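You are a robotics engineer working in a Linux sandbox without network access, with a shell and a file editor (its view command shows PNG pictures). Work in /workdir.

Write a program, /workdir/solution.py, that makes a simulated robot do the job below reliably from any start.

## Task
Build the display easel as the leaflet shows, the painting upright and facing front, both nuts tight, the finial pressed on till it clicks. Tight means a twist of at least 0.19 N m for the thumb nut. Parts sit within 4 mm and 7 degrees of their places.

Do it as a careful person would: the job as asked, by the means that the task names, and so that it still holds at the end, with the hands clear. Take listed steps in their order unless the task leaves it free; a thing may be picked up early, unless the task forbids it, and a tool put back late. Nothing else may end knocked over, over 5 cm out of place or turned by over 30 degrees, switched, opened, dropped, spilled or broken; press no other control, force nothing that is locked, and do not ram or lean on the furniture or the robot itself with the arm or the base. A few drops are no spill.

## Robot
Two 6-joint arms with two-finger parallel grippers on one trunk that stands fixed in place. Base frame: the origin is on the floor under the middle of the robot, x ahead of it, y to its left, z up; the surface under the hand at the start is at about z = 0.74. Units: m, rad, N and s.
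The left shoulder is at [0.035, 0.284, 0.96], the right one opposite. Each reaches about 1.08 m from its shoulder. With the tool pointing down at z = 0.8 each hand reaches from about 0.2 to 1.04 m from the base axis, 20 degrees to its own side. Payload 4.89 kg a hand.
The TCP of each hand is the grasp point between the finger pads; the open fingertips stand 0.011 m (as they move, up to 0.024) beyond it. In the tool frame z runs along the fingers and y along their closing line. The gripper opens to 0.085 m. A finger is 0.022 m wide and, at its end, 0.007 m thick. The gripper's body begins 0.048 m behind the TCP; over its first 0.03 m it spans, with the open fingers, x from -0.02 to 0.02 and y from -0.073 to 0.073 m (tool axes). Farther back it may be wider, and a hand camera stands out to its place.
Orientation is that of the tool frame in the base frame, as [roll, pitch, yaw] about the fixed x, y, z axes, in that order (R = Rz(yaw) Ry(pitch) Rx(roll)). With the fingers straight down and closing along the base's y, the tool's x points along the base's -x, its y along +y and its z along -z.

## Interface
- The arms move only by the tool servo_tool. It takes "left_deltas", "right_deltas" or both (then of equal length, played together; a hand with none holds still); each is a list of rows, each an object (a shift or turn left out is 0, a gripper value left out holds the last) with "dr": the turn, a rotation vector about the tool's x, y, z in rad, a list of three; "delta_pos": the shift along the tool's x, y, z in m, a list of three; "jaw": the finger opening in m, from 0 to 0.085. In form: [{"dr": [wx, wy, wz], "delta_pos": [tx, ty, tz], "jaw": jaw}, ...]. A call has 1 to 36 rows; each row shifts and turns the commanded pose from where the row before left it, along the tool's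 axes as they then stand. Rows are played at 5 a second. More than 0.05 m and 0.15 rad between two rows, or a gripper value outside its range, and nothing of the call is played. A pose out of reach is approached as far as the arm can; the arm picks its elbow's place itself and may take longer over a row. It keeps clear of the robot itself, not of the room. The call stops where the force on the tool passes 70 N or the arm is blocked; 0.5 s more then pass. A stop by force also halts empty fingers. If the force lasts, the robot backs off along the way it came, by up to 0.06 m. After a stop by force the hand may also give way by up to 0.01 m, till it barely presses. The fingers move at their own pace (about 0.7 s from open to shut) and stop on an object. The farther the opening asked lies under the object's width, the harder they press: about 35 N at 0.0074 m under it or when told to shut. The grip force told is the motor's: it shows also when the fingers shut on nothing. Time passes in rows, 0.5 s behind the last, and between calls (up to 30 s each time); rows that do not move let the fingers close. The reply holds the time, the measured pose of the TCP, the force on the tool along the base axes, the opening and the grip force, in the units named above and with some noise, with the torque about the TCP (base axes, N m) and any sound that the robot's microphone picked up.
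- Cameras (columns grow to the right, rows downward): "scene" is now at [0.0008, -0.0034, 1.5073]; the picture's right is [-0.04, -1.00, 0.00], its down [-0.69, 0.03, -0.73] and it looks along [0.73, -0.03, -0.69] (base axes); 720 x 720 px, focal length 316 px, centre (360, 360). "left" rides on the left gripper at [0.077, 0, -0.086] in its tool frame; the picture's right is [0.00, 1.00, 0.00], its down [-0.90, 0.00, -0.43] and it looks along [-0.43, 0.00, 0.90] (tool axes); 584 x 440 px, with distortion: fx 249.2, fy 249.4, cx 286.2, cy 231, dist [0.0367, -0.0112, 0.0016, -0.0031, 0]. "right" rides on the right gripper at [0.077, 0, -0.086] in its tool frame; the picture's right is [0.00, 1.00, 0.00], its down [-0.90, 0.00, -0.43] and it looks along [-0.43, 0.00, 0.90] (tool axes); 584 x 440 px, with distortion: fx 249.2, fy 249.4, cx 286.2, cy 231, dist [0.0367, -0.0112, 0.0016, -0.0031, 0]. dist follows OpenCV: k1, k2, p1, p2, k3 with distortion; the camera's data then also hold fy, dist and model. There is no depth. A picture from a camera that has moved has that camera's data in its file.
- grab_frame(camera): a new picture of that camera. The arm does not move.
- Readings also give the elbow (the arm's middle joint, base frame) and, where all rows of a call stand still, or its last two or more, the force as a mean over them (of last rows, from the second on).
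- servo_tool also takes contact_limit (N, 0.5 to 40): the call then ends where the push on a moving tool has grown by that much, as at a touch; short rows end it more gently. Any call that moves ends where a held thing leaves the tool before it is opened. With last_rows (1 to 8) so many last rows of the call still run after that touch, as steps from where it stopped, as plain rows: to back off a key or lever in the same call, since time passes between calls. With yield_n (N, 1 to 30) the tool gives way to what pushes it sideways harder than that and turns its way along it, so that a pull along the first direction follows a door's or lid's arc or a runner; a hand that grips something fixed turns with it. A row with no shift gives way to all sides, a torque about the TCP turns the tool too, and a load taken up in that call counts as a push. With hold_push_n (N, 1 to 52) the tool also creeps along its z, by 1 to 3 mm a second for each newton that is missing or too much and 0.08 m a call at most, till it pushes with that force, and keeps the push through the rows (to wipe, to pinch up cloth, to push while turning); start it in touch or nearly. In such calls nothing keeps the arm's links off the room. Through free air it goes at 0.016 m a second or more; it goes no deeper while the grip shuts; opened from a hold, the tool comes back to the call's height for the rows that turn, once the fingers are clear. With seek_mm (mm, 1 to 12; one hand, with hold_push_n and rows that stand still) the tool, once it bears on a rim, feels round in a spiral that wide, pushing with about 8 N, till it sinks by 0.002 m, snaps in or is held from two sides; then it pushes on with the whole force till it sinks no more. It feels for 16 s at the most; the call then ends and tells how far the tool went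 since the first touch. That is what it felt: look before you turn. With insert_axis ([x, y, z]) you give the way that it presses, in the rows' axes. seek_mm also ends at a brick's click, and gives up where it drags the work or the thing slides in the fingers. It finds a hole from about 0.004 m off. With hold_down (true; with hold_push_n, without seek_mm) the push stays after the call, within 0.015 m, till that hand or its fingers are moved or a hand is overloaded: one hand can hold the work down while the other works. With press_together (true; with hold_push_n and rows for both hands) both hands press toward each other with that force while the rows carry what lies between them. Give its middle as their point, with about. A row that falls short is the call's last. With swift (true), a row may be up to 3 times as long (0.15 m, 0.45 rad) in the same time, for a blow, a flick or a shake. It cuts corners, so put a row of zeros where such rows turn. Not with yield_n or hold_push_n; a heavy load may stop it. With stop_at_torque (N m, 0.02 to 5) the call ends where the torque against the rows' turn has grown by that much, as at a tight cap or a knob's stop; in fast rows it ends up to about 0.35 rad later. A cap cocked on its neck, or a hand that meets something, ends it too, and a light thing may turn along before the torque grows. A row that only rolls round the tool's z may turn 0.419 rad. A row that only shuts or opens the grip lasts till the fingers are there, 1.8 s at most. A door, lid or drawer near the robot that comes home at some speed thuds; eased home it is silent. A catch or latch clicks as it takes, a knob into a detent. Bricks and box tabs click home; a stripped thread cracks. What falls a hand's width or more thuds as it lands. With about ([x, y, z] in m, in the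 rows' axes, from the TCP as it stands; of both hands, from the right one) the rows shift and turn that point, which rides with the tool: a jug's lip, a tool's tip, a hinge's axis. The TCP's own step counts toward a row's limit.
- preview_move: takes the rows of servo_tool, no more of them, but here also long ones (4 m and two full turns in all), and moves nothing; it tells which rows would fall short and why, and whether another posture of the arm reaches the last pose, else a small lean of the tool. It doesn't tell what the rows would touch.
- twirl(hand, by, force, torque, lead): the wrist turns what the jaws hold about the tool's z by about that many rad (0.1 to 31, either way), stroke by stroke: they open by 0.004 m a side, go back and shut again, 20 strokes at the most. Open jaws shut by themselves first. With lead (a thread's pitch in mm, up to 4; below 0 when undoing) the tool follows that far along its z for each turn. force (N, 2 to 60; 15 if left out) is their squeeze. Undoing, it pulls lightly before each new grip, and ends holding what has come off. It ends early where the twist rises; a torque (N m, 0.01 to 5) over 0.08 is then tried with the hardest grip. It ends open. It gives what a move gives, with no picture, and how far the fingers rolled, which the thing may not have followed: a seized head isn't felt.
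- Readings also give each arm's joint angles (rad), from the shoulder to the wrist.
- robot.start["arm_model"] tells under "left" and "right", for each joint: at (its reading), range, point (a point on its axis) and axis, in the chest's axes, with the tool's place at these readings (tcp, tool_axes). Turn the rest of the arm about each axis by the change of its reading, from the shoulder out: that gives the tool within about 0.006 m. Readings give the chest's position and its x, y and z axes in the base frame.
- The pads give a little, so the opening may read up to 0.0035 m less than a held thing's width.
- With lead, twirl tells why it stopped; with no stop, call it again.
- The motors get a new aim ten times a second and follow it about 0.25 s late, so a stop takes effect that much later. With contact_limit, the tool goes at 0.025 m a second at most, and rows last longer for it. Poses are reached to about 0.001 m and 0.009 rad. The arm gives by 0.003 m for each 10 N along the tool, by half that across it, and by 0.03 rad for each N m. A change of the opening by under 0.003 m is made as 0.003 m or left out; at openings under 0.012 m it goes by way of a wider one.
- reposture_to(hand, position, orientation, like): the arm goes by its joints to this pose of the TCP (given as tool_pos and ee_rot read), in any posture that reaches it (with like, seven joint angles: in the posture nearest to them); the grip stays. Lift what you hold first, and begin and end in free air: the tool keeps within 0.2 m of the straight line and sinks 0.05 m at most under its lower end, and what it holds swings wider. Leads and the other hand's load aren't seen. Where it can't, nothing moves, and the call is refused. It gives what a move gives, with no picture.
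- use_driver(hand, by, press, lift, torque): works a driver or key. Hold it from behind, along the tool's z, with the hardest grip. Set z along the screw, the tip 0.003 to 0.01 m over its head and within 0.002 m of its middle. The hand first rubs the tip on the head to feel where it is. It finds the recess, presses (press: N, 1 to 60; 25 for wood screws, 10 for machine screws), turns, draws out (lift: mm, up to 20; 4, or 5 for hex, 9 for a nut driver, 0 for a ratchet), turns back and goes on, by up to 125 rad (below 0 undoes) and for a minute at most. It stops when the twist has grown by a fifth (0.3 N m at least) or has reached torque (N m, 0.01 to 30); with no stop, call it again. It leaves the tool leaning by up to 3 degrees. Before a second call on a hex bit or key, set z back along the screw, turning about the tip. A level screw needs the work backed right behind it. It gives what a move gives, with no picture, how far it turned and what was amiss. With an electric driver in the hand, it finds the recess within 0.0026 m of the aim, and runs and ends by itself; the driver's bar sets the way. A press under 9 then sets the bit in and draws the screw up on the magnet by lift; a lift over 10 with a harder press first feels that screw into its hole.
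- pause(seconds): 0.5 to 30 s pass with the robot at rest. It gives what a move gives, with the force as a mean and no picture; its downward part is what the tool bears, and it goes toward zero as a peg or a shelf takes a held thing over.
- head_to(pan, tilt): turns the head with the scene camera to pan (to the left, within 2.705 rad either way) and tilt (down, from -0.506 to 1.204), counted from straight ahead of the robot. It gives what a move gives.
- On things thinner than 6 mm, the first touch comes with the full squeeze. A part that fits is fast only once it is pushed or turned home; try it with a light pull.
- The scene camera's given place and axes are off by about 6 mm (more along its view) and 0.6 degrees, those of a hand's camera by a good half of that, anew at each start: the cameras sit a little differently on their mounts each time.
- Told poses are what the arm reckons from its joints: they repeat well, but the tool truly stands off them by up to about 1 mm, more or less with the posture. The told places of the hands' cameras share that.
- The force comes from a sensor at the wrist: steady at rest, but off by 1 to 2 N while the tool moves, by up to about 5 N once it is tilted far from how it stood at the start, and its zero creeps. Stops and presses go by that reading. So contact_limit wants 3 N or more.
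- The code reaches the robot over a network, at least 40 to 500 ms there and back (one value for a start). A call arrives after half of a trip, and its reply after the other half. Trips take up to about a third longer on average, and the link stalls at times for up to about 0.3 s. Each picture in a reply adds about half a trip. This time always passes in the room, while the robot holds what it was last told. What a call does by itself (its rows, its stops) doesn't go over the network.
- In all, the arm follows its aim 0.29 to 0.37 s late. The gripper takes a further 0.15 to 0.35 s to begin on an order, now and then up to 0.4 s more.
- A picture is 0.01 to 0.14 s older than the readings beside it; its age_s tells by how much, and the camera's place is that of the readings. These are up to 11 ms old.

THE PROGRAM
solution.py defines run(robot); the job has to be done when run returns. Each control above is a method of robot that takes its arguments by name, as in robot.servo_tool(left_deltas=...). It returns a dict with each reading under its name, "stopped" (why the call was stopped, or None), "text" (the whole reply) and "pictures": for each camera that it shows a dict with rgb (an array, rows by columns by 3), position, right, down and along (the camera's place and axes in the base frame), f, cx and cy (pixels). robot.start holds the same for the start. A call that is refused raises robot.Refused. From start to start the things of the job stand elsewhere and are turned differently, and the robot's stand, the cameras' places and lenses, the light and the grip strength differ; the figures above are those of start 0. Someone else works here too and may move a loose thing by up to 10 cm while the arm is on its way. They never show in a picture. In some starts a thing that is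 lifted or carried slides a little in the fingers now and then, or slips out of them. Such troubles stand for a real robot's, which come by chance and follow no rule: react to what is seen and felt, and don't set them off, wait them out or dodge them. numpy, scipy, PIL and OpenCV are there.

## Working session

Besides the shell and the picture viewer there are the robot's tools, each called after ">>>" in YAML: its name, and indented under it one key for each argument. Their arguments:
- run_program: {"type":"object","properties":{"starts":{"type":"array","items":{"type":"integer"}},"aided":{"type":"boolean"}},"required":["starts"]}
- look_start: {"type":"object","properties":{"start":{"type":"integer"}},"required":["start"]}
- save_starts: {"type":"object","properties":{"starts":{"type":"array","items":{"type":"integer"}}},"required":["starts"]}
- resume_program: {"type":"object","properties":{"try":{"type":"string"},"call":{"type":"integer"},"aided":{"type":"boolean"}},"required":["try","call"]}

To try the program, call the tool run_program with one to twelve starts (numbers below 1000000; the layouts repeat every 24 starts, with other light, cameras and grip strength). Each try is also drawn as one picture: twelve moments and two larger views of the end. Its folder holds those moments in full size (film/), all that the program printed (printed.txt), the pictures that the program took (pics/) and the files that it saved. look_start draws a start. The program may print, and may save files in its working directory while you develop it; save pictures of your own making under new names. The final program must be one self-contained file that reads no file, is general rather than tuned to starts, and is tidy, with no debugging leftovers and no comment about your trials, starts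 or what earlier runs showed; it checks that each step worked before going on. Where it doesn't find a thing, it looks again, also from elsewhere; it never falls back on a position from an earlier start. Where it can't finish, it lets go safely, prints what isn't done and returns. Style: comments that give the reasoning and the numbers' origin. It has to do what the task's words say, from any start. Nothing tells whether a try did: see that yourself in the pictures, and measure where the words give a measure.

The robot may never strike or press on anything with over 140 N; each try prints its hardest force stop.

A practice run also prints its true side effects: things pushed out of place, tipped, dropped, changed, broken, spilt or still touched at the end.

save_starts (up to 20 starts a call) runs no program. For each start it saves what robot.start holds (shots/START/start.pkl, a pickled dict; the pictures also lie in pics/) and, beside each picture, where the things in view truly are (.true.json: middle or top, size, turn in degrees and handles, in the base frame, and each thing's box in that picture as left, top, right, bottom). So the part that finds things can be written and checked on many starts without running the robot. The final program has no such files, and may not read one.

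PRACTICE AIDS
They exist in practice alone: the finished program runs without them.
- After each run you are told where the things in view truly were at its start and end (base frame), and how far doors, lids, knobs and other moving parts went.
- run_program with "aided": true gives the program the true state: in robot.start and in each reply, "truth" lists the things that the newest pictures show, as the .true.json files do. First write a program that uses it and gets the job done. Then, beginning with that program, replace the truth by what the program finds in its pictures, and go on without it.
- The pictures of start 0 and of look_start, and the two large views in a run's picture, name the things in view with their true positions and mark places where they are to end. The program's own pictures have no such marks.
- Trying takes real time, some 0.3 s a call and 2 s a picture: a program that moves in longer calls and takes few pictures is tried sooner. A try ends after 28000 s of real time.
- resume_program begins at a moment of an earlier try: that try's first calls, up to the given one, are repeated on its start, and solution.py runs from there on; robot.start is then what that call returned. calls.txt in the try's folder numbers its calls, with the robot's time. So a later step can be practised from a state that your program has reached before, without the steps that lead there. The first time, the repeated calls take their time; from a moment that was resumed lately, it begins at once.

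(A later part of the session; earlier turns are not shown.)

```bash
cd /workdir; cat src/d_vision.py src/e_find.py
```

```text
# ------------------------------------------------------------------------------------------------
# Measuring: parts' edges are fitted to pictures
# ------------------------------------------------------------------------------------------------

class View:
    """A picture, the pose of its camera, and the robot's own boxes that may hide things in it."""

    def __init__(self, camera, picture, mount, robot_boxes):
        self.camera, self.robot_boxes = camera, robot_boxes
        axes = Rotation.from_matrix(np.column_stack([picture[k] for k in ('right', 'down', 'along')]))
        self.pose = frame(axes.as_matrix(), 1000 * np.asarray(picture['position'])) @ mount
        self.focal = np.array([picture['f'], picture.get('fy', picture['f'])])
        self.centre = np.array([picture['cx'], picture['cy']])
        self.lens = picture.get('dist', np.zeros(5))
        self.rgb = cv2.GaussianBlur(np.asarray(picture['rgb'], np.float32), (0, 0), 0.6)
        self.size = np.array(self.rgb.shape[1::-1])

    @property
    def eye(self):
        return self.pose[:3, 3]

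    def project(self, points):
        """Pixel places; points outside the lens's field are sent far off the picture."""
        local = apply(inv(self.pose), points)
        x, y = np.moveaxis(local[..., :2] / np.maximum(local[..., 2:], 1e-3), -1, 0)
        k1, k2, p1, p2, k3 = self.lens
        r2 = np.minimum(x * x + y * y, 3.0)
        scale = 1 + r2 * (k1 + r2 * (k2 + r2 * k3))
        bent = np.stack([x * scale + 2 * p1 * x * y + p2 * (r2 + 2 * x * x),
                         y * scale + 2 * p2 * x * y + p1 * (r2 + 2 * y * y)], -1)
        return np.where(r2[..., None] < 3.0, bent * self.focal + self.centre, -1000)

    def covers(self, pixels, border=3):
        return ((pixels > border) & (pixels < self.size - 1 - border)).all(-1)

    def sample(self, pixels, image=None):
        pixels = np.asarray(pixels, np.float32)
        return cv2.remap(self.rgb if image is None else image, pixels[..., 0], pixels[..., 1],
                         cv2.INTER_LINEAR, borderMode=cv2.BORDER_REPLICATE)

    def edges_of(self, part, others):
        """Points and directions of those edges of the part that this picture should show."""
        points, ways = part.shape.seen_from(apply(inv(part.pose), self.eye))
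        points, ways = apply(part.pose, points), ways @ part.pose[:3, :3].T
        keep = self.covers(self.project(points))
        points, ways = points[keep], ways[keep]
        near = boxes_of(other for other in others if other is not part)
        keep = ~(self.robot_boxes.hide(self.eye, points, grow=1.5) | near.hide(self.eye, points))
        keep &= norm(np.cross(ways, unit(points - self.eye)), axis=1) > 0.2     # not seen end on
        return points[keep], ways[keep]

    def clarity(self, part, others):
        """The share of a part's edges that the picture shows, weighted to be in full at 300 mm."""
        return len(self.edges_of(part, others)[0]) / len(part.shape.samples) * 300 / norm(self.eye - part.middle)

    def filled(self, part):
        """The share of a part's place that shows wood, brass or red, and not the blue table."""
        points = apply(part.pose, part.shape.inside)
        pixels = self.project(points)
        seen = self.covers(pixels) & ~self.robot_boxes.hide(self.eye, points, grow=1.5)
        red, _, blue = self.sample(pixels[None])[0, seen].T
        return (red > 1.1 * blue).mean() if seen.any() else 0

    def tip_shown(self, post):
        """From -1 to 1: whether a post's pin or stud stands out from what is on both sides of it.
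        Its edges tell too little, and a post is otherwise much alike end for end."""
        (root, radius), (end, _) = post.shape.solids[-1].profile
        points = apply(post.pose, np.linspace((0, 0, root + 2), (0, 0, end - 1), 5))
        aside = (radius + 3.5) * unit(np.cross(post.pose[:3, 2], points - self.eye))
        points = np.stack([points - aside, points, points + aside])
        pixels = self.project(points)
        wood = Boxes(post.boxes.poses[:-1], post.boxes.halves[:-1])
        masked = (wood + self.robot_boxes).hide(self.eye, (points + 40 * unit(points - self.eye)).reshape(-1, 3), 0.5)
        seen = (self.covers(pixels) & ~masked.reshape(3, -1)).all(0)
        left, middle, right = np.log(self.sample(pixels) + 10)
        # The bare table gives up to 0.15, a tip 0.4 and more; beyond 300 mm it begins to blur.
        contrast = np.minimum(norm(middle - left, axis=1), norm(middle - right, axis=1))
        return (seen * np.clip((contrast - 0.25) / 0.15, -1, 1)).mean() * min(1, 300 / norm(points[1, 0] - self.eye)) ** 3

    def face_shown(self, painting, others):
        """Above 0 where the colours bear out which way round the painting is. Its front is blue
        across the middle, and bluer in the sky than at the shore; its back is white."""
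        sight = unit(apply(inv(painting.pose), self.eye) - painting.shape.middle)
        points = apply(painting.pose, [[(x, 8 * np.sign(sight[1]), z) for x in range(-65, 66, 10)]
                                       for z in (10, 39, 50, 62, 91)])
        pixels, near = self.project(points), boxes_of(others) + self.robot_boxes
        seen = self.covers(pixels) & ~near.hide(self.eye, points.reshape(-1, 3), 1.5).reshape(5, -1)
        if seen.sum(1).min() < 4:
            return 0
        red, _, blue = np.moveaxis(np.log(self.sample(pixels) + 10), -1, 0)
        rows = np.nanmedian(np.where(seen, blue - red, np.nan), 1) - 0.15      # midway between white and dim blue
        return seen.mean() * abs(sight[1]) * (-rows[2] if sight[1] > 0 else rows @ (-0.5, -0.5, 1, 0.5, 0.5))

    def edges_near(self, pixels, normals, reach):
        """The strongest colour steps along each normal: their offsets in pixels and their weights."""
        offsets = np.arange(-reach - 1.5, reach + 1.6, 0.5)
        sideways = np.stack([normals[:, 1], -normals[:, 0]], 1)
        line = pixels[:, None] + offsets[:, None] * normals[:, None]
        colour = np.mean([self.sample(line + s * sideways[:, None]) for s in (-1.2, 0, 1.2)], 0)
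        step = norm(colour[:, 2:] - colour[:, :-2], axis=2)
        before, here, after = step[:, :-2], step[:, 1:-1], step[:, 2:]
        strength = np.where((here > before) & (here >= after), here, 0) / np.sqrt(4 * colour[:, 2:-2].mean(2) + 40)
        places = offsets[2:-2] + 0.25 * (after - before) / np.maximum(2 * here - before - after, 1e-6)
        best = np.argsort(-strength, 1)[:, :5]
        strength = np.take_along_axis(strength, best, 1)
        # Grain and wood figure give steps of about 0.2, true edges of 1 and more.
        return np.take_along_axis(places, best, 1), strength ** 2 / (strength ** 2 + 0.6 ** 2)


def way_round(painting, views, others):
    """The painting's edges are alike after a half turn about any of its axes. This is the one of
    those turns that its colours ask for; where they do not tell, it is taken to be the right way up."""
    others, middle = [other for other in others if other is not painting], shift(*painting.shape.middle)

    def merit(turn):
        turned_over = Part('painting', painting.pose @ turn)
        return sum(view.face_shown(turned_over, others) for view in views) + 0.02 * turned_over.pose[2, 2]

    return max((middle @ turn @ inv(middle) for turn in (np.eye(4), rz(180), ry(180), rx(180))), key=merit)


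class Freedom:
    """How far some parts or views may be off together: standard deviations of a shift along, and
    a turn about, the axes of a frame. Without a frame, each item moves in its own axes."""

    def __init__(self, items, spread, axes=None):
        self.items, self.spread, self.axes = list(items), np.array(spread, float), axes
        self.used = np.zeros(6)     # the correction made so far, in standard deviations

    def effect(self, item, points, pulls):
        """Pixels by which each edge point moves across its edge, per standard deviation."""
        axes = item.pose if self.axes is None else self.axes
        turning = np.radians(np.cross(points - axes[:3, 3], pulls))
        return np.c_[pulls @ axes[:3, :3], turning @ axes[:3, :3]] * self.spread

    def narrow(self, factor):
        self.spread, self.used = self.spread / factor, self.used * factor

    def move(self, amount):
        self.used += amount
        for item in self.items:
            axes = item.pose if self.axes is None else self.axes
            item.pose = axes @ twist(amount * self.spread) @ inv(axes) @ item.pose


def lying(part, reach=4.0, propped=False):
    """The freedom of a loose part on the table. Pegs and the painting can tip a little on their
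    stands, and a part that has fallen may be propped up on another by a finger's width."""
    height, tip, roll = (0.3, 0.7, 0) if part.kind in STANDS else (0, 0, 0)
    if propped:
        height, tip, roll = 1.5 * reach, *[min(12, 150 * reach / part.shape.radius)] * 2
    return Freedom([part], (reach, reach, height, tip, roll, reach), shift(*part.middle) @ rz(heading(part.pose[:, 0])))


class Fit:
    """Moves parts and views, within their freedoms, until the parts' edges lie on the pictures'.

    A random search over each freedom finds the right edges; least squares then settles on them.
    """

    PIXEL_NOISE = 0.7       # generous, since neighbouring samples of an edge err alike

    def __init__(self, views, parts, freedoms, others=(), search=True):
        self.views, self.parts, self.freedoms = views, parts, freedoms
        self.others = [*parts, *(other for other in others if other not in parts)]
        self.random = np.random.default_rng(0)
        for reach in (20, 8) if search else (5,):
            self._gather(reach)
            step = np.zeros(6 * len(freedoms))
            for index in range(len(freedoms)) if search else ():
                self._search(step, slice(6 * index, 6 * index + 6), reach)
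            self._settle(step, (1.5, 1.0) if search else (3.0, 2.0, 1.5, 1.0))
        self._gather(3)
        self._settle(np.zeros(6 * len(freedoms)), (1.0, 0.8, 0.8))

    def _gather(self, reach):
        found = [[np.zeros((0, columns)) for columns in (6 * len(self.freedoms), 3, 5, 5)]]
        self.owners = []
        for view, part in itertools.product(self.views, self.parts):
            points, ways = view.edges_of(part, self.others)
            if not len(points):
                continue
            pixels = view.project(points)
            normals = unit(view.project(points + 0.1 * ways) - pixels) @ [[0, 1], [-1, 0]]
            pulls = np.stack([((view.project(points + 0.1 * axis) - pixels) * normals).sum(1) * 10
                              for axis in np.eye(3)], 1)
            effects = np.hstack([freedom.effect(part, points, pulls) if part in freedom.items
                                 else -freedom.effect(view, points, pulls) if view in freedom.items
                                 else np.zeros((len(points), 6)) for freedom in self.freedoms])
            found.append([effects, pulls, *view.edges_near(pixels, normals, reach)])
            self.owners += [part] * len(points)
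        self.effects, self.pulls, self.places, self.weights = map(np.vstack, zip(*found))
        self.used = np.concatenate([freedom.used for freedom in self.freedoms])

    def _search(self, step, columns, reach):
        rows = np.flatnonzero(np.abs(self.effects[:, columns]).sum(1))
        rows = rows[::1 + len(rows) // 500]
        if not len(rows):
            return
        effects = self.effects[rows, columns]
        places = self.places[rows] - (self.effects[rows] @ step)[:, None]
        grid = np.arange(-reach, reach + 0.1, 0.25)
        best, scatter = np.zeros(6), np.eye(6) * (1.0 if reach > 10 else 0.3)
        for blur in (3.0, 2.0, 1.5, 1.0, 1.0) if reach > 10 else (1.5, 1.0, 1.0):
            table = (self.weights[rows, None] * np.exp(-0.5 * ((grid[:, None] - places[:, None]) / blur) ** 2)).max(2)
            tries = np.r_[[best], self.random.multivariate_normal(best, scatter, 800)]
            cells = np.clip(np.rint((tries @ effects.T + reach) * 4), 0, len(grid) - 1).astype(int)
            scores = table[np.arange(len(rows)), cells].sum(1) / max(len(rows), 60)
            scores -= 0.004 * ((self.used[columns] + tries) ** 2).sum(1)
            leaders = tries[np.argsort(-scores)[:25]]
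            best, scatter = leaders[0], np.cov(leaders.T) + 1e-4 * np.eye(6)
        step[columns] = best

    def _settle(self, step, blurs):
        rows = np.arange(len(self.places))
        for blur in np.repeat(blurs, 2):
            misses = self.places - (self.effects @ step)[:, None]
            support = self.weights * np.exp(-0.5 * (misses / blur) ** 2)
            chosen = support.argmax(1) if len(rows) else rows
            self.support = support[rows, chosen]
            weighted = self.effects.T * self.support / self.PIXEL_NOISE ** 2
            step = np.linalg.solve(weighted @ self.effects + np.eye(len(step)),
                                   weighted @ self.places[rows, chosen] - self.used)
        for freedom, amount in zip(self.freedoms, step.reshape(-1, 6)):
            freedom.move(amount)

    def agreement(self, part):
        """From 0 to 1: how well the pictures bear out the edges of the part that they should show.
        The worst of the part's three axes counts, or a bar slid along itself would pass."""
        mine = np.array([owner is part for owner in self.owners], bool)
        support, shares = self.support[mine], (unit(self.pulls[mine]) @ part.pose[:3, :3]) ** 2
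        overall = support.sum() / max(len(support), 15)
        return ((support @ shares + 3 * overall) / (shares.sum(0) + 3)).min()


# ------------------------------------------------------------------------------------------------
# Finding: pictures are laid onto the table's plane and searched for the parts' footprints
# ------------------------------------------------------------------------------------------------

CELL = 3.0
GRID_X, GRID_Y = np.meshgrid(np.arange(480, 1330, CELL), np.arange(-800, 801, CELL), indexing='ij')

# The ways a thing can lie on the table, the handiest first, and how it lies on its stand.
FLAT = [np.eye(4)]
POST_RESTS = [rx(-90), rx(-90) @ rz(90)]
FOUR_SIDES = [rx(angle) for angle in (0, 90, -90, 180)]
RESTS = {'upright': POST_RESTS, 'mast': POST_RESTS, 'peg': [rx(-3.3)], 'ledge': FOUR_SIDES, 'clamp': FOUR_SIDES,
         'rail': FOUR_SIDES[:2], 'nut': [rx(angle) for angle in (0, 90, 180)],
         'finial': [rx(angle) for angle in (0, 79, 135, 180)], 'painting': [ry(angle) for angle in (0, 90, -90, 180)]}
ON_STAND = {'peg': shift(z=3), 'painting': shift(z=6)}
COLOURS = {'peg': 'red', 'finial': 'red', 'painting': 'pale', 'leaflet edge': 'pale'}     # from above


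def resting(kind, rest, x, y, yaw):
    """The pose of a thing that lies with its middle over (x, y)."""
    shape = SHAPES[kind]
    turned = rz(yaw) @ frame(rest[:3, :3]) @ shift(*-shape.middle)
    return shift(x, y, TABLE + rest[2, 3] - apply(turned, shape.hull)[:, 2].min()) @ turned


class TableMap:
    """What several pictures show of the table, as seen from straight above."""

    def __init__(self, views, tall=()):
        self.views, self.tall, self.blends = views, boxes_of(tall), {}
        self.colours = {view: self._colours(view) for view in views}
        self.bare = np.zeros(GRID_X.shape, bool)        # some picture shows the bare table there
        for view in views:
            pixels, weight = self._lay(view, TABLE)
            self.bare |= (weight > 0) & (self._colour_at(view, pixels)[..., 0] < 0.2)
        wide = cv2.erode(self.bare.astype(np.uint8), np.ones((9, 9), np.uint8))
        self.on_table = cv2.fillConvexPoly(np.zeros_like(wide), cv2.convexHull(cv2.findNonZero(wide)), 1) > 0

    def _colours(self, view):
        """Warm, red and pale, each from 0 to 255, against the table's own colour in this picture."""
        red, green, blue = np.moveaxis(np.log(view.rgb + 10), -1, 0)
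        warmth, light = red - blue, np.minimum(red, blue)
        pixels = view.project(np.stack([GRID_X, GRID_Y, np.full_like(GRID_X, TABLE)], -1)[40:190:4, 80:-80:4])
        column, row = pixels[view.covers(pixels)].astype(int).T
        table_warmth = np.percentile(warmth[row, column], 25)
        table = warmth[row, column] < table_warmth + 0.1
        table_light = np.percentile(light[row, column][table], 80)
        shares = np.stack([(warmth - table_warmth - 0.15) / 0.25, (red - green - 0.65) / 0.3,
                           (light - table_light - 0.15) / 0.3], -1)
        return (255 * np.clip(shares, 0, 1)).astype(np.uint8)

    def _colour_at(self, view, pixels):
        return view.sample(pixels, self.colours[view]) / np.float32(255)

    def _edges_at(self, view, pixels):
        return edge_field(view.sample(pixels, np.log(view.rgb + 10)))

    def _lay(self, view, height):
        """Where a level plane's cells lie in a picture, and their weights: near views count for more."""
        points = np.stack([GRID_X, GRID_Y, np.full_like(GRID_X, height)], -1)
        pixels = view.project(points)
        seen = view.covers(pixels)
        seen[seen] = ~(view.robot_boxes + self.tall).hide(view.eye, points[seen], grow=3)
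        return pixels, seen * (norm(points - view.eye, axis=2) / 300) ** -3

    def _blend(self, feature, height):
        """The mean over all pictures of what they show on a level plane, one for each 8 mm."""
        height = 8 * round(height / 8)
        if (feature.__name__, height) not in self.blends:
            total, weights = 0, 1e-6
            for view in self.views:
                pixels, weight = self._lay(view, height)
                total, weights = total + feature(view, pixels) * weight[..., None], weights + weight[..., None]
            self.blends[feature.__name__, height] = (total / weights).astype(np.float32)
        return self.blends[feature.__name__, height]

    def by_colour(self, model, known):
        """The part's colour has to fill its footprint, but not a band round it. Blur makes things
        look about 2 mm larger on each side."""
        height = model.middle[2] + 3 if model.kind in ('peg', *ROUND_KINDS) else model.boxes.corners()[..., 2].max()
        warm, red, pale = np.moveaxis(self._blend(self._colour_at, height), -1, 0)
        layer = {'warm': warm * (1 - red), 'red': red, 'pale': pale}[COLOURS.get(model.kind, 'warm')]
        free = ~covered([part for part in known if part.kind != STANDS.get(model.kind)], margin=4)
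        distance = footprint_distance(model)
        inner, band = distance <= 2, (distance > 3) & (distance < 9)
        template = coarse((inner / inner.sum() - band / band.sum()) * CELL ** 2)
        # Squaring damps the side faces, which only some of the pictures show.
        return self._matches(model, (free * layer ** 2)[..., None], lambda yaw: turned(template, yaw), free)

    def by_outline(self, model, known):
        """For where colour does not tell, as with wood on the base or the blue painting on the table:
        the edges of the part's top fall on the same cells in all pictures."""
        height = model.boxes.corners()[..., 2].max()
        base = [part for part in known if part.kind == 'base']
        free = ~covered(known, margin=4) | covered(base, margin=-6)
        field = self._blend(self._edges_at, height)
        footprint = coarse(footprint_distance(model) == 0)

        def template(yaw):
            outline = edge_field(turned(footprint, yaw))
            return outline / norm(outline, axis=2).sum()

        allowed = free if model.kind == 'painting' else covered(base, margin=model.shape.radius / 2)
        return self._matches(model, free[..., None] * field, template, allowed)

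    def _matches(self, model, layers, template, allowed):
        """Scores and poses at which a template fits some layers, best first."""
        spins = model.kind in ROUND_KINDS and abs(model.pose[2, 2]) > 0.9
        yaws = np.arange(0, 1 if spins else 360, 5 if model.shape.radius > 65 else 10)
        layers = cv2.split(layers.astype(np.float32))
        scores = np.zeros((len(yaws), *GRID_X.shape), np.float32)
        for plane, yaw in zip(scores, yaws):
            for layer, kernel in zip(layers, cv2.split(template(yaw))):
                plane += cv2.filter2D(layer, -1, kernel) * (allowed & self.on_table)
        while True:
            turn, row, column = np.unravel_index(scores.argmax(), scores.shape)
            x, y, score = GRID_X[row, column], GRID_Y[row, column], scores[turn, row, column]
            if score < 0.2:
                return
            yield score, shift(x, y) @ rz(yaws[turn]) @ model.pose
            near = np.hypot(GRID_X - x, GRID_Y - y) < 20 + model.shape.radius / 2
            for alike in np.flatnonzero(np.abs((yaws - yaws[turn] + 180) % 360 - 180) < 50):
                scores[alike, near] = 0

    def best_views(self, part, known):
        return sorted(self.views, key=lambda view: -view.clarity(part, known))[:3]

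    def agreement(self, part, known, reach=1.0, propped=False):
        """Settles a part on the views that show it best. Little of it seen, or only from afar,
        could be anything, and counts for less."""
        views = self.best_views(part, known)
        fit = Fit(views, [part], [lying(part, reach, propped)], known)
        return fit.agreement(part) * min(1, 2 * sum(view.clarity(part, known) for view in views))

    def possible(self, part, known):
        """Whether a part rests on something without sinking into it, and is red where it should be."""
        points = apply(part.pose, part.shape.inside)
        inside = [other.shape.contains(apply(inv(other.pose), points)) for other in known]
        sunk = np.any([points[:, 2] < TABLE, *inside], 0)
        afloat = min(part.boxes.corners()[..., 2].min() - TABLE, part.boxes.gap(boxes_of(known))) > 4
        view = self.best_views(part, known)[0]
        red = self._colour_at(view, view.project(points)[None])[..., 1].mean()
        return (sunk.mean() < 0.1 and (part.kind in STANDS or not afloat)
                and (red > 0.4) == (COLOURS.get(part.kind) == 'red'))

    def find(self, kind, known, fallen=False):
        """The most likely thing of a kind besides the known ones, or None. One that may have fallen
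        is looked for on all its sides, and also propped up or on the base."""
        rests = RESTS.get(kind, FLAT)
        ways = [(self.by_colour, ON_STAND.get(kind, rests[0]), False)]
        if fallen and kind == 'painting':
            ways += [(self.by_colour, rest, False) for rest in rests[:2]]
            ways += [(self.by_outline, shift(z=height) @ rx(90), height > 0) for height in (0, 7, 16)]
        elif fallen:
            ways += [(method, shift(z=height) @ rest, propped) for rest in rests for method, height, propped in (
                (self.by_colour, 0, False), (self.by_colour, 7, True),
                (self.by_outline, BASE_TOP, False), (self.by_outline, BASE_TOP / 2, True))]
        best, best_merit = None, 0
        for method, rest, propped in ways:
            for score, pose in itertools.islice(method(Part(kind, resting(kind, rest, 0, 0, 0)), known), 16):
                if score + 1.6 < best_merit:
                    break
                part = Part(kind, pose)
                for reach in (10, 3) if kind == 'base' else (4, 2)[:1 + propped]:      # its thick sides mislead
                    merit = score + 2 * self.agreement(part, known, reach, propped) - 0.2 * propped
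                if kind in POST_KINDS:
                    merit += 0.4 * (np.clip(sum(view.tip_shown(part) for view in self.views), -1, 1) - 1)
                if merit > best_merit and self.possible(part, known):
                    best, best_merit = part, merit
        if best and kind == 'painting':
            best.pose = best.pose @ way_round(best, self.views, known)
        return best

    def find_leaflet(self, known):
        """The leaflet leans back from the long bright strip that its lower edge makes."""
        for _, pose in self.by_colour(Part('leaflet edge', shift(z=TABLE)), known):
            if pose[0, 1] > 0.7:        # it faces the robot
                return Part('leaflet', pose @ shift(y=-15))
        return None


def footprint_distance(model):
    """The distance from a part's footprint, in a square round it, mm by mm."""
    count = int(CELL) * (2 * int(model.shape.radius / CELL) + 9)
    places = np.moveaxis(np.mgrid[:count, :count], 0, -1) - (count - 1) / 2
    heights = model.boxes.corners()[..., 2]
    outside = np.ones((count, count), np.uint8)
    for z, solid in itertools.product(np.linspace(heights.min(), heights.max(), 7)[1:-1], model.shape.solids):
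        outside[solid.contains(apply(inv(model.pose), np.insert(places, 2, z, -1)))] = 0
    return cv2.distanceTransform(outside, cv2.DIST_L2, 3)


def coarse(image):
    return cv2.resize(image.astype(np.float32), None, fx=1 / CELL, fy=1 / CELL, interpolation=cv2.INTER_AREA)


def turned(image, yaw):
    middle = (len(image) - 1) / 2
    return cv2.warpAffine(image, cv2.getRotationMatrix2D((middle, middle), float(yaw), 1), image.shape)


def edge_field(image):
    """Edges as vectors of length 0 to 1. Their angles are doubled, so that it does not matter which side is lighter."""
    down, across = np.gradient(np.atleast_3d(image), axis=(0, 1))
    field = np.stack([down ** 2 - across ** 2, 2 * down * across], -1).mean(2)
    return field / (norm(field, axis=2, keepdims=True) + 0.05 ** 2)


def covered(parts, margin=0):
    """The cells of the grid that lie under some parts."""
    mask = np.zeros(GRID_X.shape, np.uint8)
    for part in parts:
        for corners in Boxes(part.boxes.poses, part.boxes.halves + margin).corners():
            cells = (corners[:, 1::-1] - (GRID_Y[0, 0], GRID_X[0, 0])) / CELL
            cv2.fillConvexPoly(mask, cv2.convexHull(np.rint(cells).astype(np.int32)), 1)
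    return mask > 0
```

```bash
cd /workdir; cat src/f_motion.py src/g_grasp.py
```

```text
# ------------------------------------------------------------------------------------------------
# Moving
# ------------------------------------------------------------------------------------------------

TABLE_BOX = Block((560, 1500), 900, (600, TABLE)).box
CAMERA_IN_TOOL = shift(77, 0, -86) @ ry(-25.5) @ rz(90)
ROW_SHIFT, ROW_TURN, ROWS_PER_CALL = 48, 8.3, 36       # just inside servo_tool's limits


class Arm:
    def __init__(self, side):
        self.side, self.sign = side, 1 if side == 'left' else -1
        self.home = shift(560, self.sign * 400, 1020) @ pointing()
        self.pose = self.opening = self.force = self.torque = None
        self.part = self.grasp = None       # what it holds, and how
        self.source = None                  # the pose from which it took that part
        self.in_hand = None                 # that part's pose in the tool's frame

    def at_home(self):
        return norm(difference(self.pose, self.home)) < 20

    def boxes(self, pose=None):
        pose = self.pose if pose is None else pose
        joints = solve_joints(self.side, pose)
        hand = (finger_boxes(self.opening) + HAND_BODY).moved(pose)
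        return hand if joints is None else hand + link_boxes(self.side, joints)

    def clearance(self, pose, opening, obstacles):
        """Room round the arm at a pose. The body and the links are modelled more roughly than the
        fingers, so they are given more."""
        joints = solve_joints(self.side, pose)
        if joint_margin(joints) < 0:
            return -np.inf
        return min(finger_boxes(opening).moved(pose).gap(obstacles), HAND_BODY.moved(pose).gap(obstacles) - 1,
                   link_boxes(self.side, joints).gap(obstacles) - 10)

    def path(self, start, end, straight=False):
        """Rows' poses from one pose to another, along a line or with the joints moving evenly."""
        first, last = solve_joints(self.side, start), solve_joints(self.side, end)
        if np.allclose(start, end):
            return []
        if not straight and (first is None or last is None):
            return None
        pace = 0.75 if self.part else 1     # loads are carried more slowly
        count = 2
        while True:
            poses = [start @ twist(difference(start, end) * f) if straight
                     else arm_frames(self.side, first + (last - first) * f)[-1] for f in eased(count)]
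            steps = np.array([difference(a, b) for a, b in zip([start, *poses], poses)])
            excess = max(norm(steps[:, :3], axis=1).max() / ROW_SHIFT, norm(steps[:, 3:], axis=1).max() / ROW_TURN)
            if excess <= pace:
                return poses
            count = int(count * excess / pace) + 1

    def tool_for(self, pose):
        """Where the TCP has to be for the held part to be at a pose."""
        return pose @ inv(self.in_hand)


def eased(count):
    """Fractions of a move that starts and ends softly."""
    return (1 - np.cos(np.linspace(0, np.pi, count + 1)[1:])) / 2


class Route:
    """Plans a free move of one arm. Each way of doing so gives the rows' poses, or None."""

    CLEARINGS = [(0, 0), (0, 50), (60, 50), (0, 120), (120, 120), (0, 220), (200, 220)]     # back and up

    def __init__(self, arm, goal, opening, obstacles):
        self.arm, self.goal, self.opening, self.obstacles = arm, goal, max(opening, arm.opening), obstacles
        self.ends = [(pose[:3, 3], max(self.room(pose), -20)) for pose in (arm.pose, goal)]

    def room(self, pose):
        arm = self.arm
        load = arm.part.shape.boxes.moved(pose @ arm.in_hand).gap(self.obstacles) if arm.part else np.inf
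        return min(load, arm.clearance(pose, self.opening, self.obstacles))

    def fits(self, poses):
        """The ends may lie close to things; away from them, 15 mm of room are asked for."""
        return poses is not None and all(
            self.room(pose) >= min(15, *(free - 1 + 0.1 * norm(pose[:3, 3] - end) for end, free in self.ends))
            for pose in poses)

    def plain(self):
        """Where the direct way is blocked, the hand first draws clear, comes in last, or goes by its home."""
        arm, goal = self.arm, self.goal

        def clearings(end):
            poses = (shift(-back, 0, up) @ end for back, up in self.CLEARINGS)
            return [pose for pose in poses if self.fits(arm.path(end, pose, straight=True))]

        pairs = sorted(itertools.product(clearings(arm.pose), clearings(goal)),
                       key=lambda pair: norm(pair[0] - arm.pose) + norm(pair[1] - goal))
        for by_home, (first, last) in itertools.product((False, True), pairs):
            legs = [arm.path(*leg) for leg in itertools.pairwise([first, *[arm.home][:by_home], last])]
            if all(map(self.fits, legs)):
                return [*arm.path(arm.pose, first, straight=True), *itertools.chain(*legs),
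                        *arm.path(last, goal, straight=True), goal]
        return None

    def low(self):
        """What slips should not fall far, nor off the table. So a load for the easel's top crosses
        the table low, and rises beside the easel, well back from the table's edge."""
        arm, goal = self.arm, self.goal
        if not arm.part or goal[2, 3] - arm.pose[2, 3] < 200:
            return None
        for back, lift, aside, over in itertools.product((80, 40), (5, 30), (150, 210, 270), (0, 25)):
            start, above = shift(z=lift) @ arm.pose, shift(z=over) @ goal
            high = shift(back, arm.sign * aside) @ above
            foot = shift(z=start[2, 3] - high[2, 3]) @ high
            legs = [arm.path(*leg) for leg in itertools.pairwise([arm.pose, start, foot, high, above, goal])]
            if all(map(self.fits, legs)):
                return [*itertools.chain(*legs), goal]
        return None

    def winding(self):
        """Grows two trees of short random steps, one from each end, until they can be joined."""
        arm, random = self.arm, np.random.default_rng(0)
        trees = [[arm.pose]], [[self.goal]]
        for turn in range(600):
            tree, facing = trees[turn % 2], trees[1 - turn % 2]
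            stops = tree[random.integers(len(tree))]
            swing = twist(np.r_[0, 0, 0, random.normal(0, (8, 8, 20))])
            pose = arm.home if random.random() < 0.15 else shift(*random.normal((-20, 0, 25), 50)) @ stops[-1] @ swing
            if self.fits(arm.path(stops[-1], pose)):
                tree.append([*stops, pose])
                nearest = min(facing, key=lambda others: norm(difference(pose, others[-1])))
                if self.fits(arm.path(pose, nearest[-1])):
                    stops = (tree[-1] + nearest[::-1])[::-1 if turn % 2 else 1]
                    return [*itertools.chain(*(arm.path(*leg) for leg in itertools.pairwise(stops))), self.goal]
        return None


class Rig:
    """The robot, and what is known to stand round it."""

    def __init__(self, robot):
        self.robot = robot
        self.left, self.right = self.arms = Arm('left'), Arm('right')
        self.mounts = {camera: np.eye(4) for camera in ('left', 'right', 'scene')}
        self.things, self.sounds = [], ''
        self.read(robot.start)

    def other(self, arm):
        return self.right if arm is self.left else self.left

    def read(self, reply):
        for arm in self.arms:
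            axes = Rotation.from_euler('xyz', reply[f'{arm.side}_ee_rot']).as_matrix()
            arm.pose = frame(axes, 1000 * np.array(reply[f'{arm.side}_tool_pos']))
            arm.opening = 1000 * reply[f'{arm.side}_grip_width']
            arm.force = np.array(reply[f'{arm.side}_wrist_force'])
            arm.torque = np.array(reply[f'{arm.side}_ft_torque'])
            if arm.part:
                arm.part.pose = arm.pose @ arm.in_hand
        self.sounds += str(reply.get('heard') or '')
        return reply

    def steady_force(self, arm):
        return np.array(self.read(self.robot.pause(seconds=0.6))[f'{arm.side}_mean force'])

    def view(self, camera, picture=None):
        picture = picture or self.robot.grab_frame(camera=camera)['pictures'][camera]
        return View(camera, picture, self.mounts[camera], self.left.boxes() + self.right.boxes())

    def obstacles(self, without=()):
        return TABLE_BOX + boxes_of(thing for thing in self.things if thing not in without)

    def play(self, arm, poses, opening=None, **options):
        """Runs the TCP through some poses, one a row. Tells whether it got through unstopped.

        The rows start from the measured pose, so that each move also makes up for the last one's
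        shortfall."""
        steps = [difference(a, b) for a, b in zip([arm.pose, *poses], poses)]
        rows = [{'delta_pos': (step[:3] / 1000).tolist(), 'dr': np.radians(step[3:]).tolist()} for step in steps]
        if rows and opening is not None:
            rows[0]['jaw'] = float(np.clip(opening, 0, FULL_OPEN)) / 1000
        for first in range(0, len(rows), ROWS_PER_CALL):
            reply = self.read(self.robot.servo_tool(
                **{f'{arm.side}_deltas': rows[first:first + ROWS_PER_CALL]}, **options))
            self.check_hold(arm, reply)
            if reply['stopped']:
                return False
        return True

    def check_hold(self, arm, reply):
        if arm.part and ('left the tool' in (reply['stopped'] or '') or arm.opening < 2):
            part, arm.part = arm.part, None
            raise Astray(part)

    def slide(self, arm, goal, speed=100, **options):
        """Moves in a straight line at about some mm a second."""
        step = difference(arm.pose, goal)
        count = int(max(norm(step[:3]) / (speed / 5), norm(step[3:]) / min(ROW_TURN, speed / 15))) + 1
        return self.play(arm, [arm.pose @ twist(step * (k + 1) / count) for k in range(count)], **options)

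    def settle(self, arm, goal):
        """Comes to a pose closely: the joints' friction leaves up to a millimetre each time."""
        self.slide(arm, goal, speed=50)
        point = apply(arm.in_hand, (0, 0, 0)) if arm.part else np.zeros(3)
        for _ in range(3):
            if norm(apply(arm.pose, point) - apply(goal, point)) < 0.3:
                break
            self.slide(arm, goal, speed=50)

    def set_jaws(self, arm, opening):
        self.read(self.robot.servo_tool(**{f'{arm.side}_deltas': [{'jaw': min(opening, FULL_OPEN) / 1000}]}))

    def route(self, arm, goal, opening=0):
        return Route(arm, goal, opening, self.obstacles([arm.part]) + self.other(arm).boxes())

    def travel(self, arm, goal, opening=None):
        route = self.route(arm, goal, opening or 0)
        poses = route.low() or route.plain()
        if not poses:
            if not self.other(arm).part:
                self.park(self.other(arm))
            route = self.route(arm, goal, opening or 0)
            poses = route.plain() or route.winding()
        if not poses:
            raise Trouble(f'no free way for the {arm.side} arm')
        if not self.play(arm, poses, opening):
            raise Trouble(f'the {arm.side} arm was stopped on its way')

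    def park(self, *arms):
        """Takes some arms home; one that is hemmed in by the other goes second."""
        for plan, arm in itertools.product((Route.plain, Route.plain, Route.winding), arms):
            if not arm.at_home():
                self.play(arm, plan(self.route(arm, arm.home)) or [])

    def aim(self, arm, point, azimuth, elevation, distance=200, avoid=Boxes()):
        """Points an empty hand's camera at a point, as nearly as it can from the given direction
        (azimuth 0 looks away from the robot, 90 to its left), and out of some room that the other
        arm is going to need. Returns the view, or None."""
        others = self.obstacles() + self.other(arm).boxes()
        changes = sorted(itertools.product(range(-40, 41, 10), range(-10, 41, 10), (0, 30, 60, 120)),
                         key=lambda change: abs(change[0]) + abs(change[1]) + change[2] / 3)
        for turn, rise, back in changes:
            # The point is put 5 degrees off the camera's axis, on the side away from the fingers.
            eye = point - (distance + back) * (rz(azimuth + turn) @ ry(elevation + rise))[:3, 0]
            pose = shift(*eye) @ pointing(azimuth + turn, 69.5 - elevation - rise) @ shift(*-CAMERA_IN_TOOL[:3, 3])
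            if (joint_margin(solve_joints(arm.side, pose)) > 3 and arm.clearance(pose, FULL_OPEN, others) > 15
                    and arm.clearance(pose, FULL_OPEN, avoid) > 6
                    and not self.other(arm).boxes().hide(eye, np.array([point]), 5)):
                poses = self.route(arm, pose, FULL_OPEN).plain()
                if poses and self.play(arm, poses, FULL_OPEN):
                    return self.view(arm.side)
        return None


# ------------------------------------------------------------------------------------------------
# Choosing grasps
# ------------------------------------------------------------------------------------------------

@dataclass
class Hold:
    """A place on a part at which the jaws can close."""
    point: tuple                # midway between the pads, in the part's frame
    width: float
    reach: float                # how far the pads' lowest corner goes below the point
    across: float = 90          # direction of closing, as a heading in the part's frame
    tilt: float = 0             # the best tilt of the tool when picking up
    tilts: range = range(-60, 61, 5)
    slack: float = 7            # room on each side when open
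    cost: float = 0
    direct: bool = True         # good enough to put the part in with, and not only to move it about

    @property
    def opening(self):
        return self.width + 2 * self.slack


# The pads stay 1.5 mm above the table. Ledge, painting and rail are held 43 mm from the middle,
# so that the hand passes between the mast and an upright.
POST_HOLDS = [Hold((0, 0, z), 20, 5.5, 0, -12, range(-42, 61, 6), slack, abs(z - 148) / 30 + 7 / slack)
              for z in (148, 170, 120) for slack in (7, 3.5)]
POST_HOLDS += [Hold((0, 0, z), 14, 8.5, 90, -12, range(-42, 61, 6), cost=3) for z in (148, 170)]    # on its edge
POST_HOLDS += [Hold((0, 0, z), width, reach, across, 0, range(-60, 61, 15), 4.5, 4 + abs(z - 100) / 30, False)
               for z in (15, 50, 85, 185) for width, reach, across in ((20, 5.5, 0), (14, 8.5, 90))]
STEEP = [*range(-60, -24, 5), *range(25, 61, 5)]
HOLDS = {
    # One finger's corner dips into a socket, the other finger takes the back face.
    'base': [Hold((x, 53.7, BASE_TOP), 42.7, 9, tilt=35, tilts=(-65, -50, -35, 35, 50, 65), slack=3.4, cost=cost)
             for x, cost in ((0, 0), (-POST_X, 8), (POST_X, 8))],
    'upright': POST_HOLDS,
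    'mast': POST_HOLDS,
    # The pads keep 4 mm from the walls of the pegs' rest, which begin right behind the head.
    'peg': [Hold((0, y, 0), 16, 6.4, 0, 30, tilts, slack, 7 / slack) for slack in (7, 3.5)
            for y, tilts in ((-50, STEEP), (-54, range(-20, 21, 10)))],
    'ledge': [Hold((x, -39.7, 18), 6.5, 5, slack=4) for x in (43, -43)]
             + [Hold((x, -25.2, 10), 35.5, 7, cost=3) for x in (43, -43)]
             + [Hold((0, 6, 10), 42, 7, 0, cost=3, direct=False)],        # by its collar, to turn it over
    'clamp': [Hold((0, -26, 16), 52, 9, 0, tilt=10), Hold((0, -4, 16), 42, 9, 0, tilt=30, cost=1),
              Hold((0, -10, 16), 52, 9, cost=3)],
    'rail': [Hold((x, 0, 6), 30, 4.5) for x in (43, -43)],
    # The wrist can only screw on a nut that it holds along its own axis.
    'nut': [Hold((0, 0, 8.5), 25.5, 6, across, tilts=[0]) for across in range(0, 180, 45)]
           + [Hold((0, 0, 7), 25.5, 5.5, across, tilts=range(-60, 61, 15), cost=1, direct=False)
              for across in (0, 45, 90)],
    'finial': [Hold((0, 0, 18), 25, 8, across, tilts=range(-60, 61, 10)) for across in range(0, 180, 45)],
    'painting': [Hold((x, 0, 91), 16, 10, tilts=range(-20, 21, 10), slack=8) for x in (43, -43)]
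                + [Hold((x, 0, z), 16, 10, tilts=range(-60, 61, 15), slack=8, cost=3, direct=False)
                   for x in (52, -52) for z in (19, 82)],                 # by a corner, to turn it round
}
RETREAT = 40        # how far the hand draws back along its fingers once it has let go
HALF_TURN = [np.eye(4), rz(180)]
ANY_TURN = [rz(angle) for angle in range(0, 180, 30)]
ALIKE = {'upright': HALF_TURN, 'mast': HALF_TURN, 'rail': HALF_TURN, 'nut': ANY_TURN, 'finial': ANY_TURN}


@dataclass
class Grasp:
    arm: Arm
    hold: Hold
    alike: np.ndarray           # the turn of the part into itself under which the hold is meant
    in_hand: np.ndarray
    lean: float                 # a far painting is tipped toward the robot before the jaws shut
    cost: float

    @property
    def direct(self):
        """A part that lies askew would turn in the closing jaws."""
        return self.hold.direct and abs((self.in_hand @ rz(self.hold.across))[1, 0]) > np.cos(np.radians(3))

    def approach(self, pose):
        """The tool's pose when the fingers first stand round the part."""
        leaning = shift(z=92) @ rx(1.45 * self.lean) @ shift(z=-92)     # about the painting's top
        return pose @ leaning @ self.alike @ inv(self.in_hand)

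    def tool(self, pose):
        """The tool's pose when the jaws shut."""
        leaning = shift(y=-10) @ rx(self.lean) @ shift(y=10)            # about its lower edge
        return pose @ leaning @ self.alike @ inv(self.in_hand)

    def picking(self, pose):
        return [standoff(self.approach(pose)), self.approach(pose), self.tool(pose)]


def tool_on(hold, pose, flip, tilt):
    """The tool's pose for a hold, such that the pads' overlap is centred on the hold's point."""
    closing = (pose @ rz(hold.across))[:3, 0]
    if abs(closing[2]) > 0.25:
        return None
    sine, cosine = abs(np.sin(np.radians(tilt))), np.cos(np.radians(tilt))
    # Level with the point, a line crosses the pad: from its low side to its end or its other side.
    width = min(2 * PAD_HALF, hold.reach / max(sine, 1e-6))
    depth = (hold.reach - width * sine / 2) / cosine
    axes = pointing(heading(closing) - 90 + flip, tilt)
    return shift(*apply(pose, hold.point)) @ axes @ shift(
        -np.sign(tilt) * (PAD_HALF - width / 2), 0, depth - fingertip(hold.width))


def standoff(tool, distance=35):
    """The pose from which a grasp is approached: back along the fingers, and up."""
    return shift(z=0.6 * distance) @ tool @ shift(z=-distance)


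def strain(arm, *tools):
    """A cost for poses near the arm's limits or with the wrist wound up; infinite beyond them."""
    cost = 0
    for tool in tools:
        joints = solve_joints(arm.side, tool)
        if joint_margin(joints) < 2:
            return np.inf
        cost += max(0, 15 - joint_margin(joints)) / 10 + (joints[5] / 130) ** 2
    return cost / len(tools)


def grasps_at(arms, kind, pose):
    """All grasps within reach on a part at a pose, whatever may be in their way."""
    for arm, alike, hold, flip in itertools.product(arms, ALIKE.get(kind, FLAT), HOLDS[kind], (0, 180)):
        leans = (0, 8, 15, 22) if kind == 'painting' and hold.direct and pose[2, 2] > 0.9 else (0,)
        for tilt, lean in itertools.product(hold.tilts, leans):
            tool = tool_on(hold, pose @ alike, flip, tilt)
            if tool is not None:
                grasp = Grasp(arm, hold, alike, inv(tool) @ pose @ alike, lean,
                              hold.cost + abs(tilt - hold.tilt) / 12 + lean / 10 + 3 * arms.index(arm))
                grasp.cost += strain(arm, *grasp.picking(pose))
                if np.isfinite(grasp.cost):
                    yield grasp


def has_room(grasp, kind, tools, obstacles):
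    """Whether the open hand is clear of some obstacles at some poses, and of the part it takes."""
    if kind != 'base':      # whose grasp reaches into a socket
        hand = finger_boxes(grasp.hold.opening) + HAND_BODY
        if SHAPES[kind].boxes.moved(grasp.in_hand).gap(hand) < 0.5:
            return False
    return all(grasp.arm.clearance(tool, grasp.hold.opening, obstacles) > 1 for tool in tools)


def best_grasp(grasps, kind, pose, around, goals, around_goals):
    """The cheapest of some grasps that can take a part at a pose and bring it to each of some others."""
    def total(grasp):
        tools = [goal @ inv(grasp.in_hand) for goal in goals]
        tools.append(tools[0] @ shift(z=-RETREAT))
        turn = norm(difference(grasp.tool(pose), tools[0])[3:])
        return grasp.cost + strain(grasp.arm, *tools) + turn / 360, tools

    for (cost, tools), grasp in sorted(((total(grasp), grasp) for grasp in grasps), key=lambda item: item[0][0]):
        if not np.isfinite(cost):
            break
        if has_room(grasp, kind, grasp.picking(pose), around) and has_room(grasp, kind, tools, around_goals):
            return grasp
    return None
```

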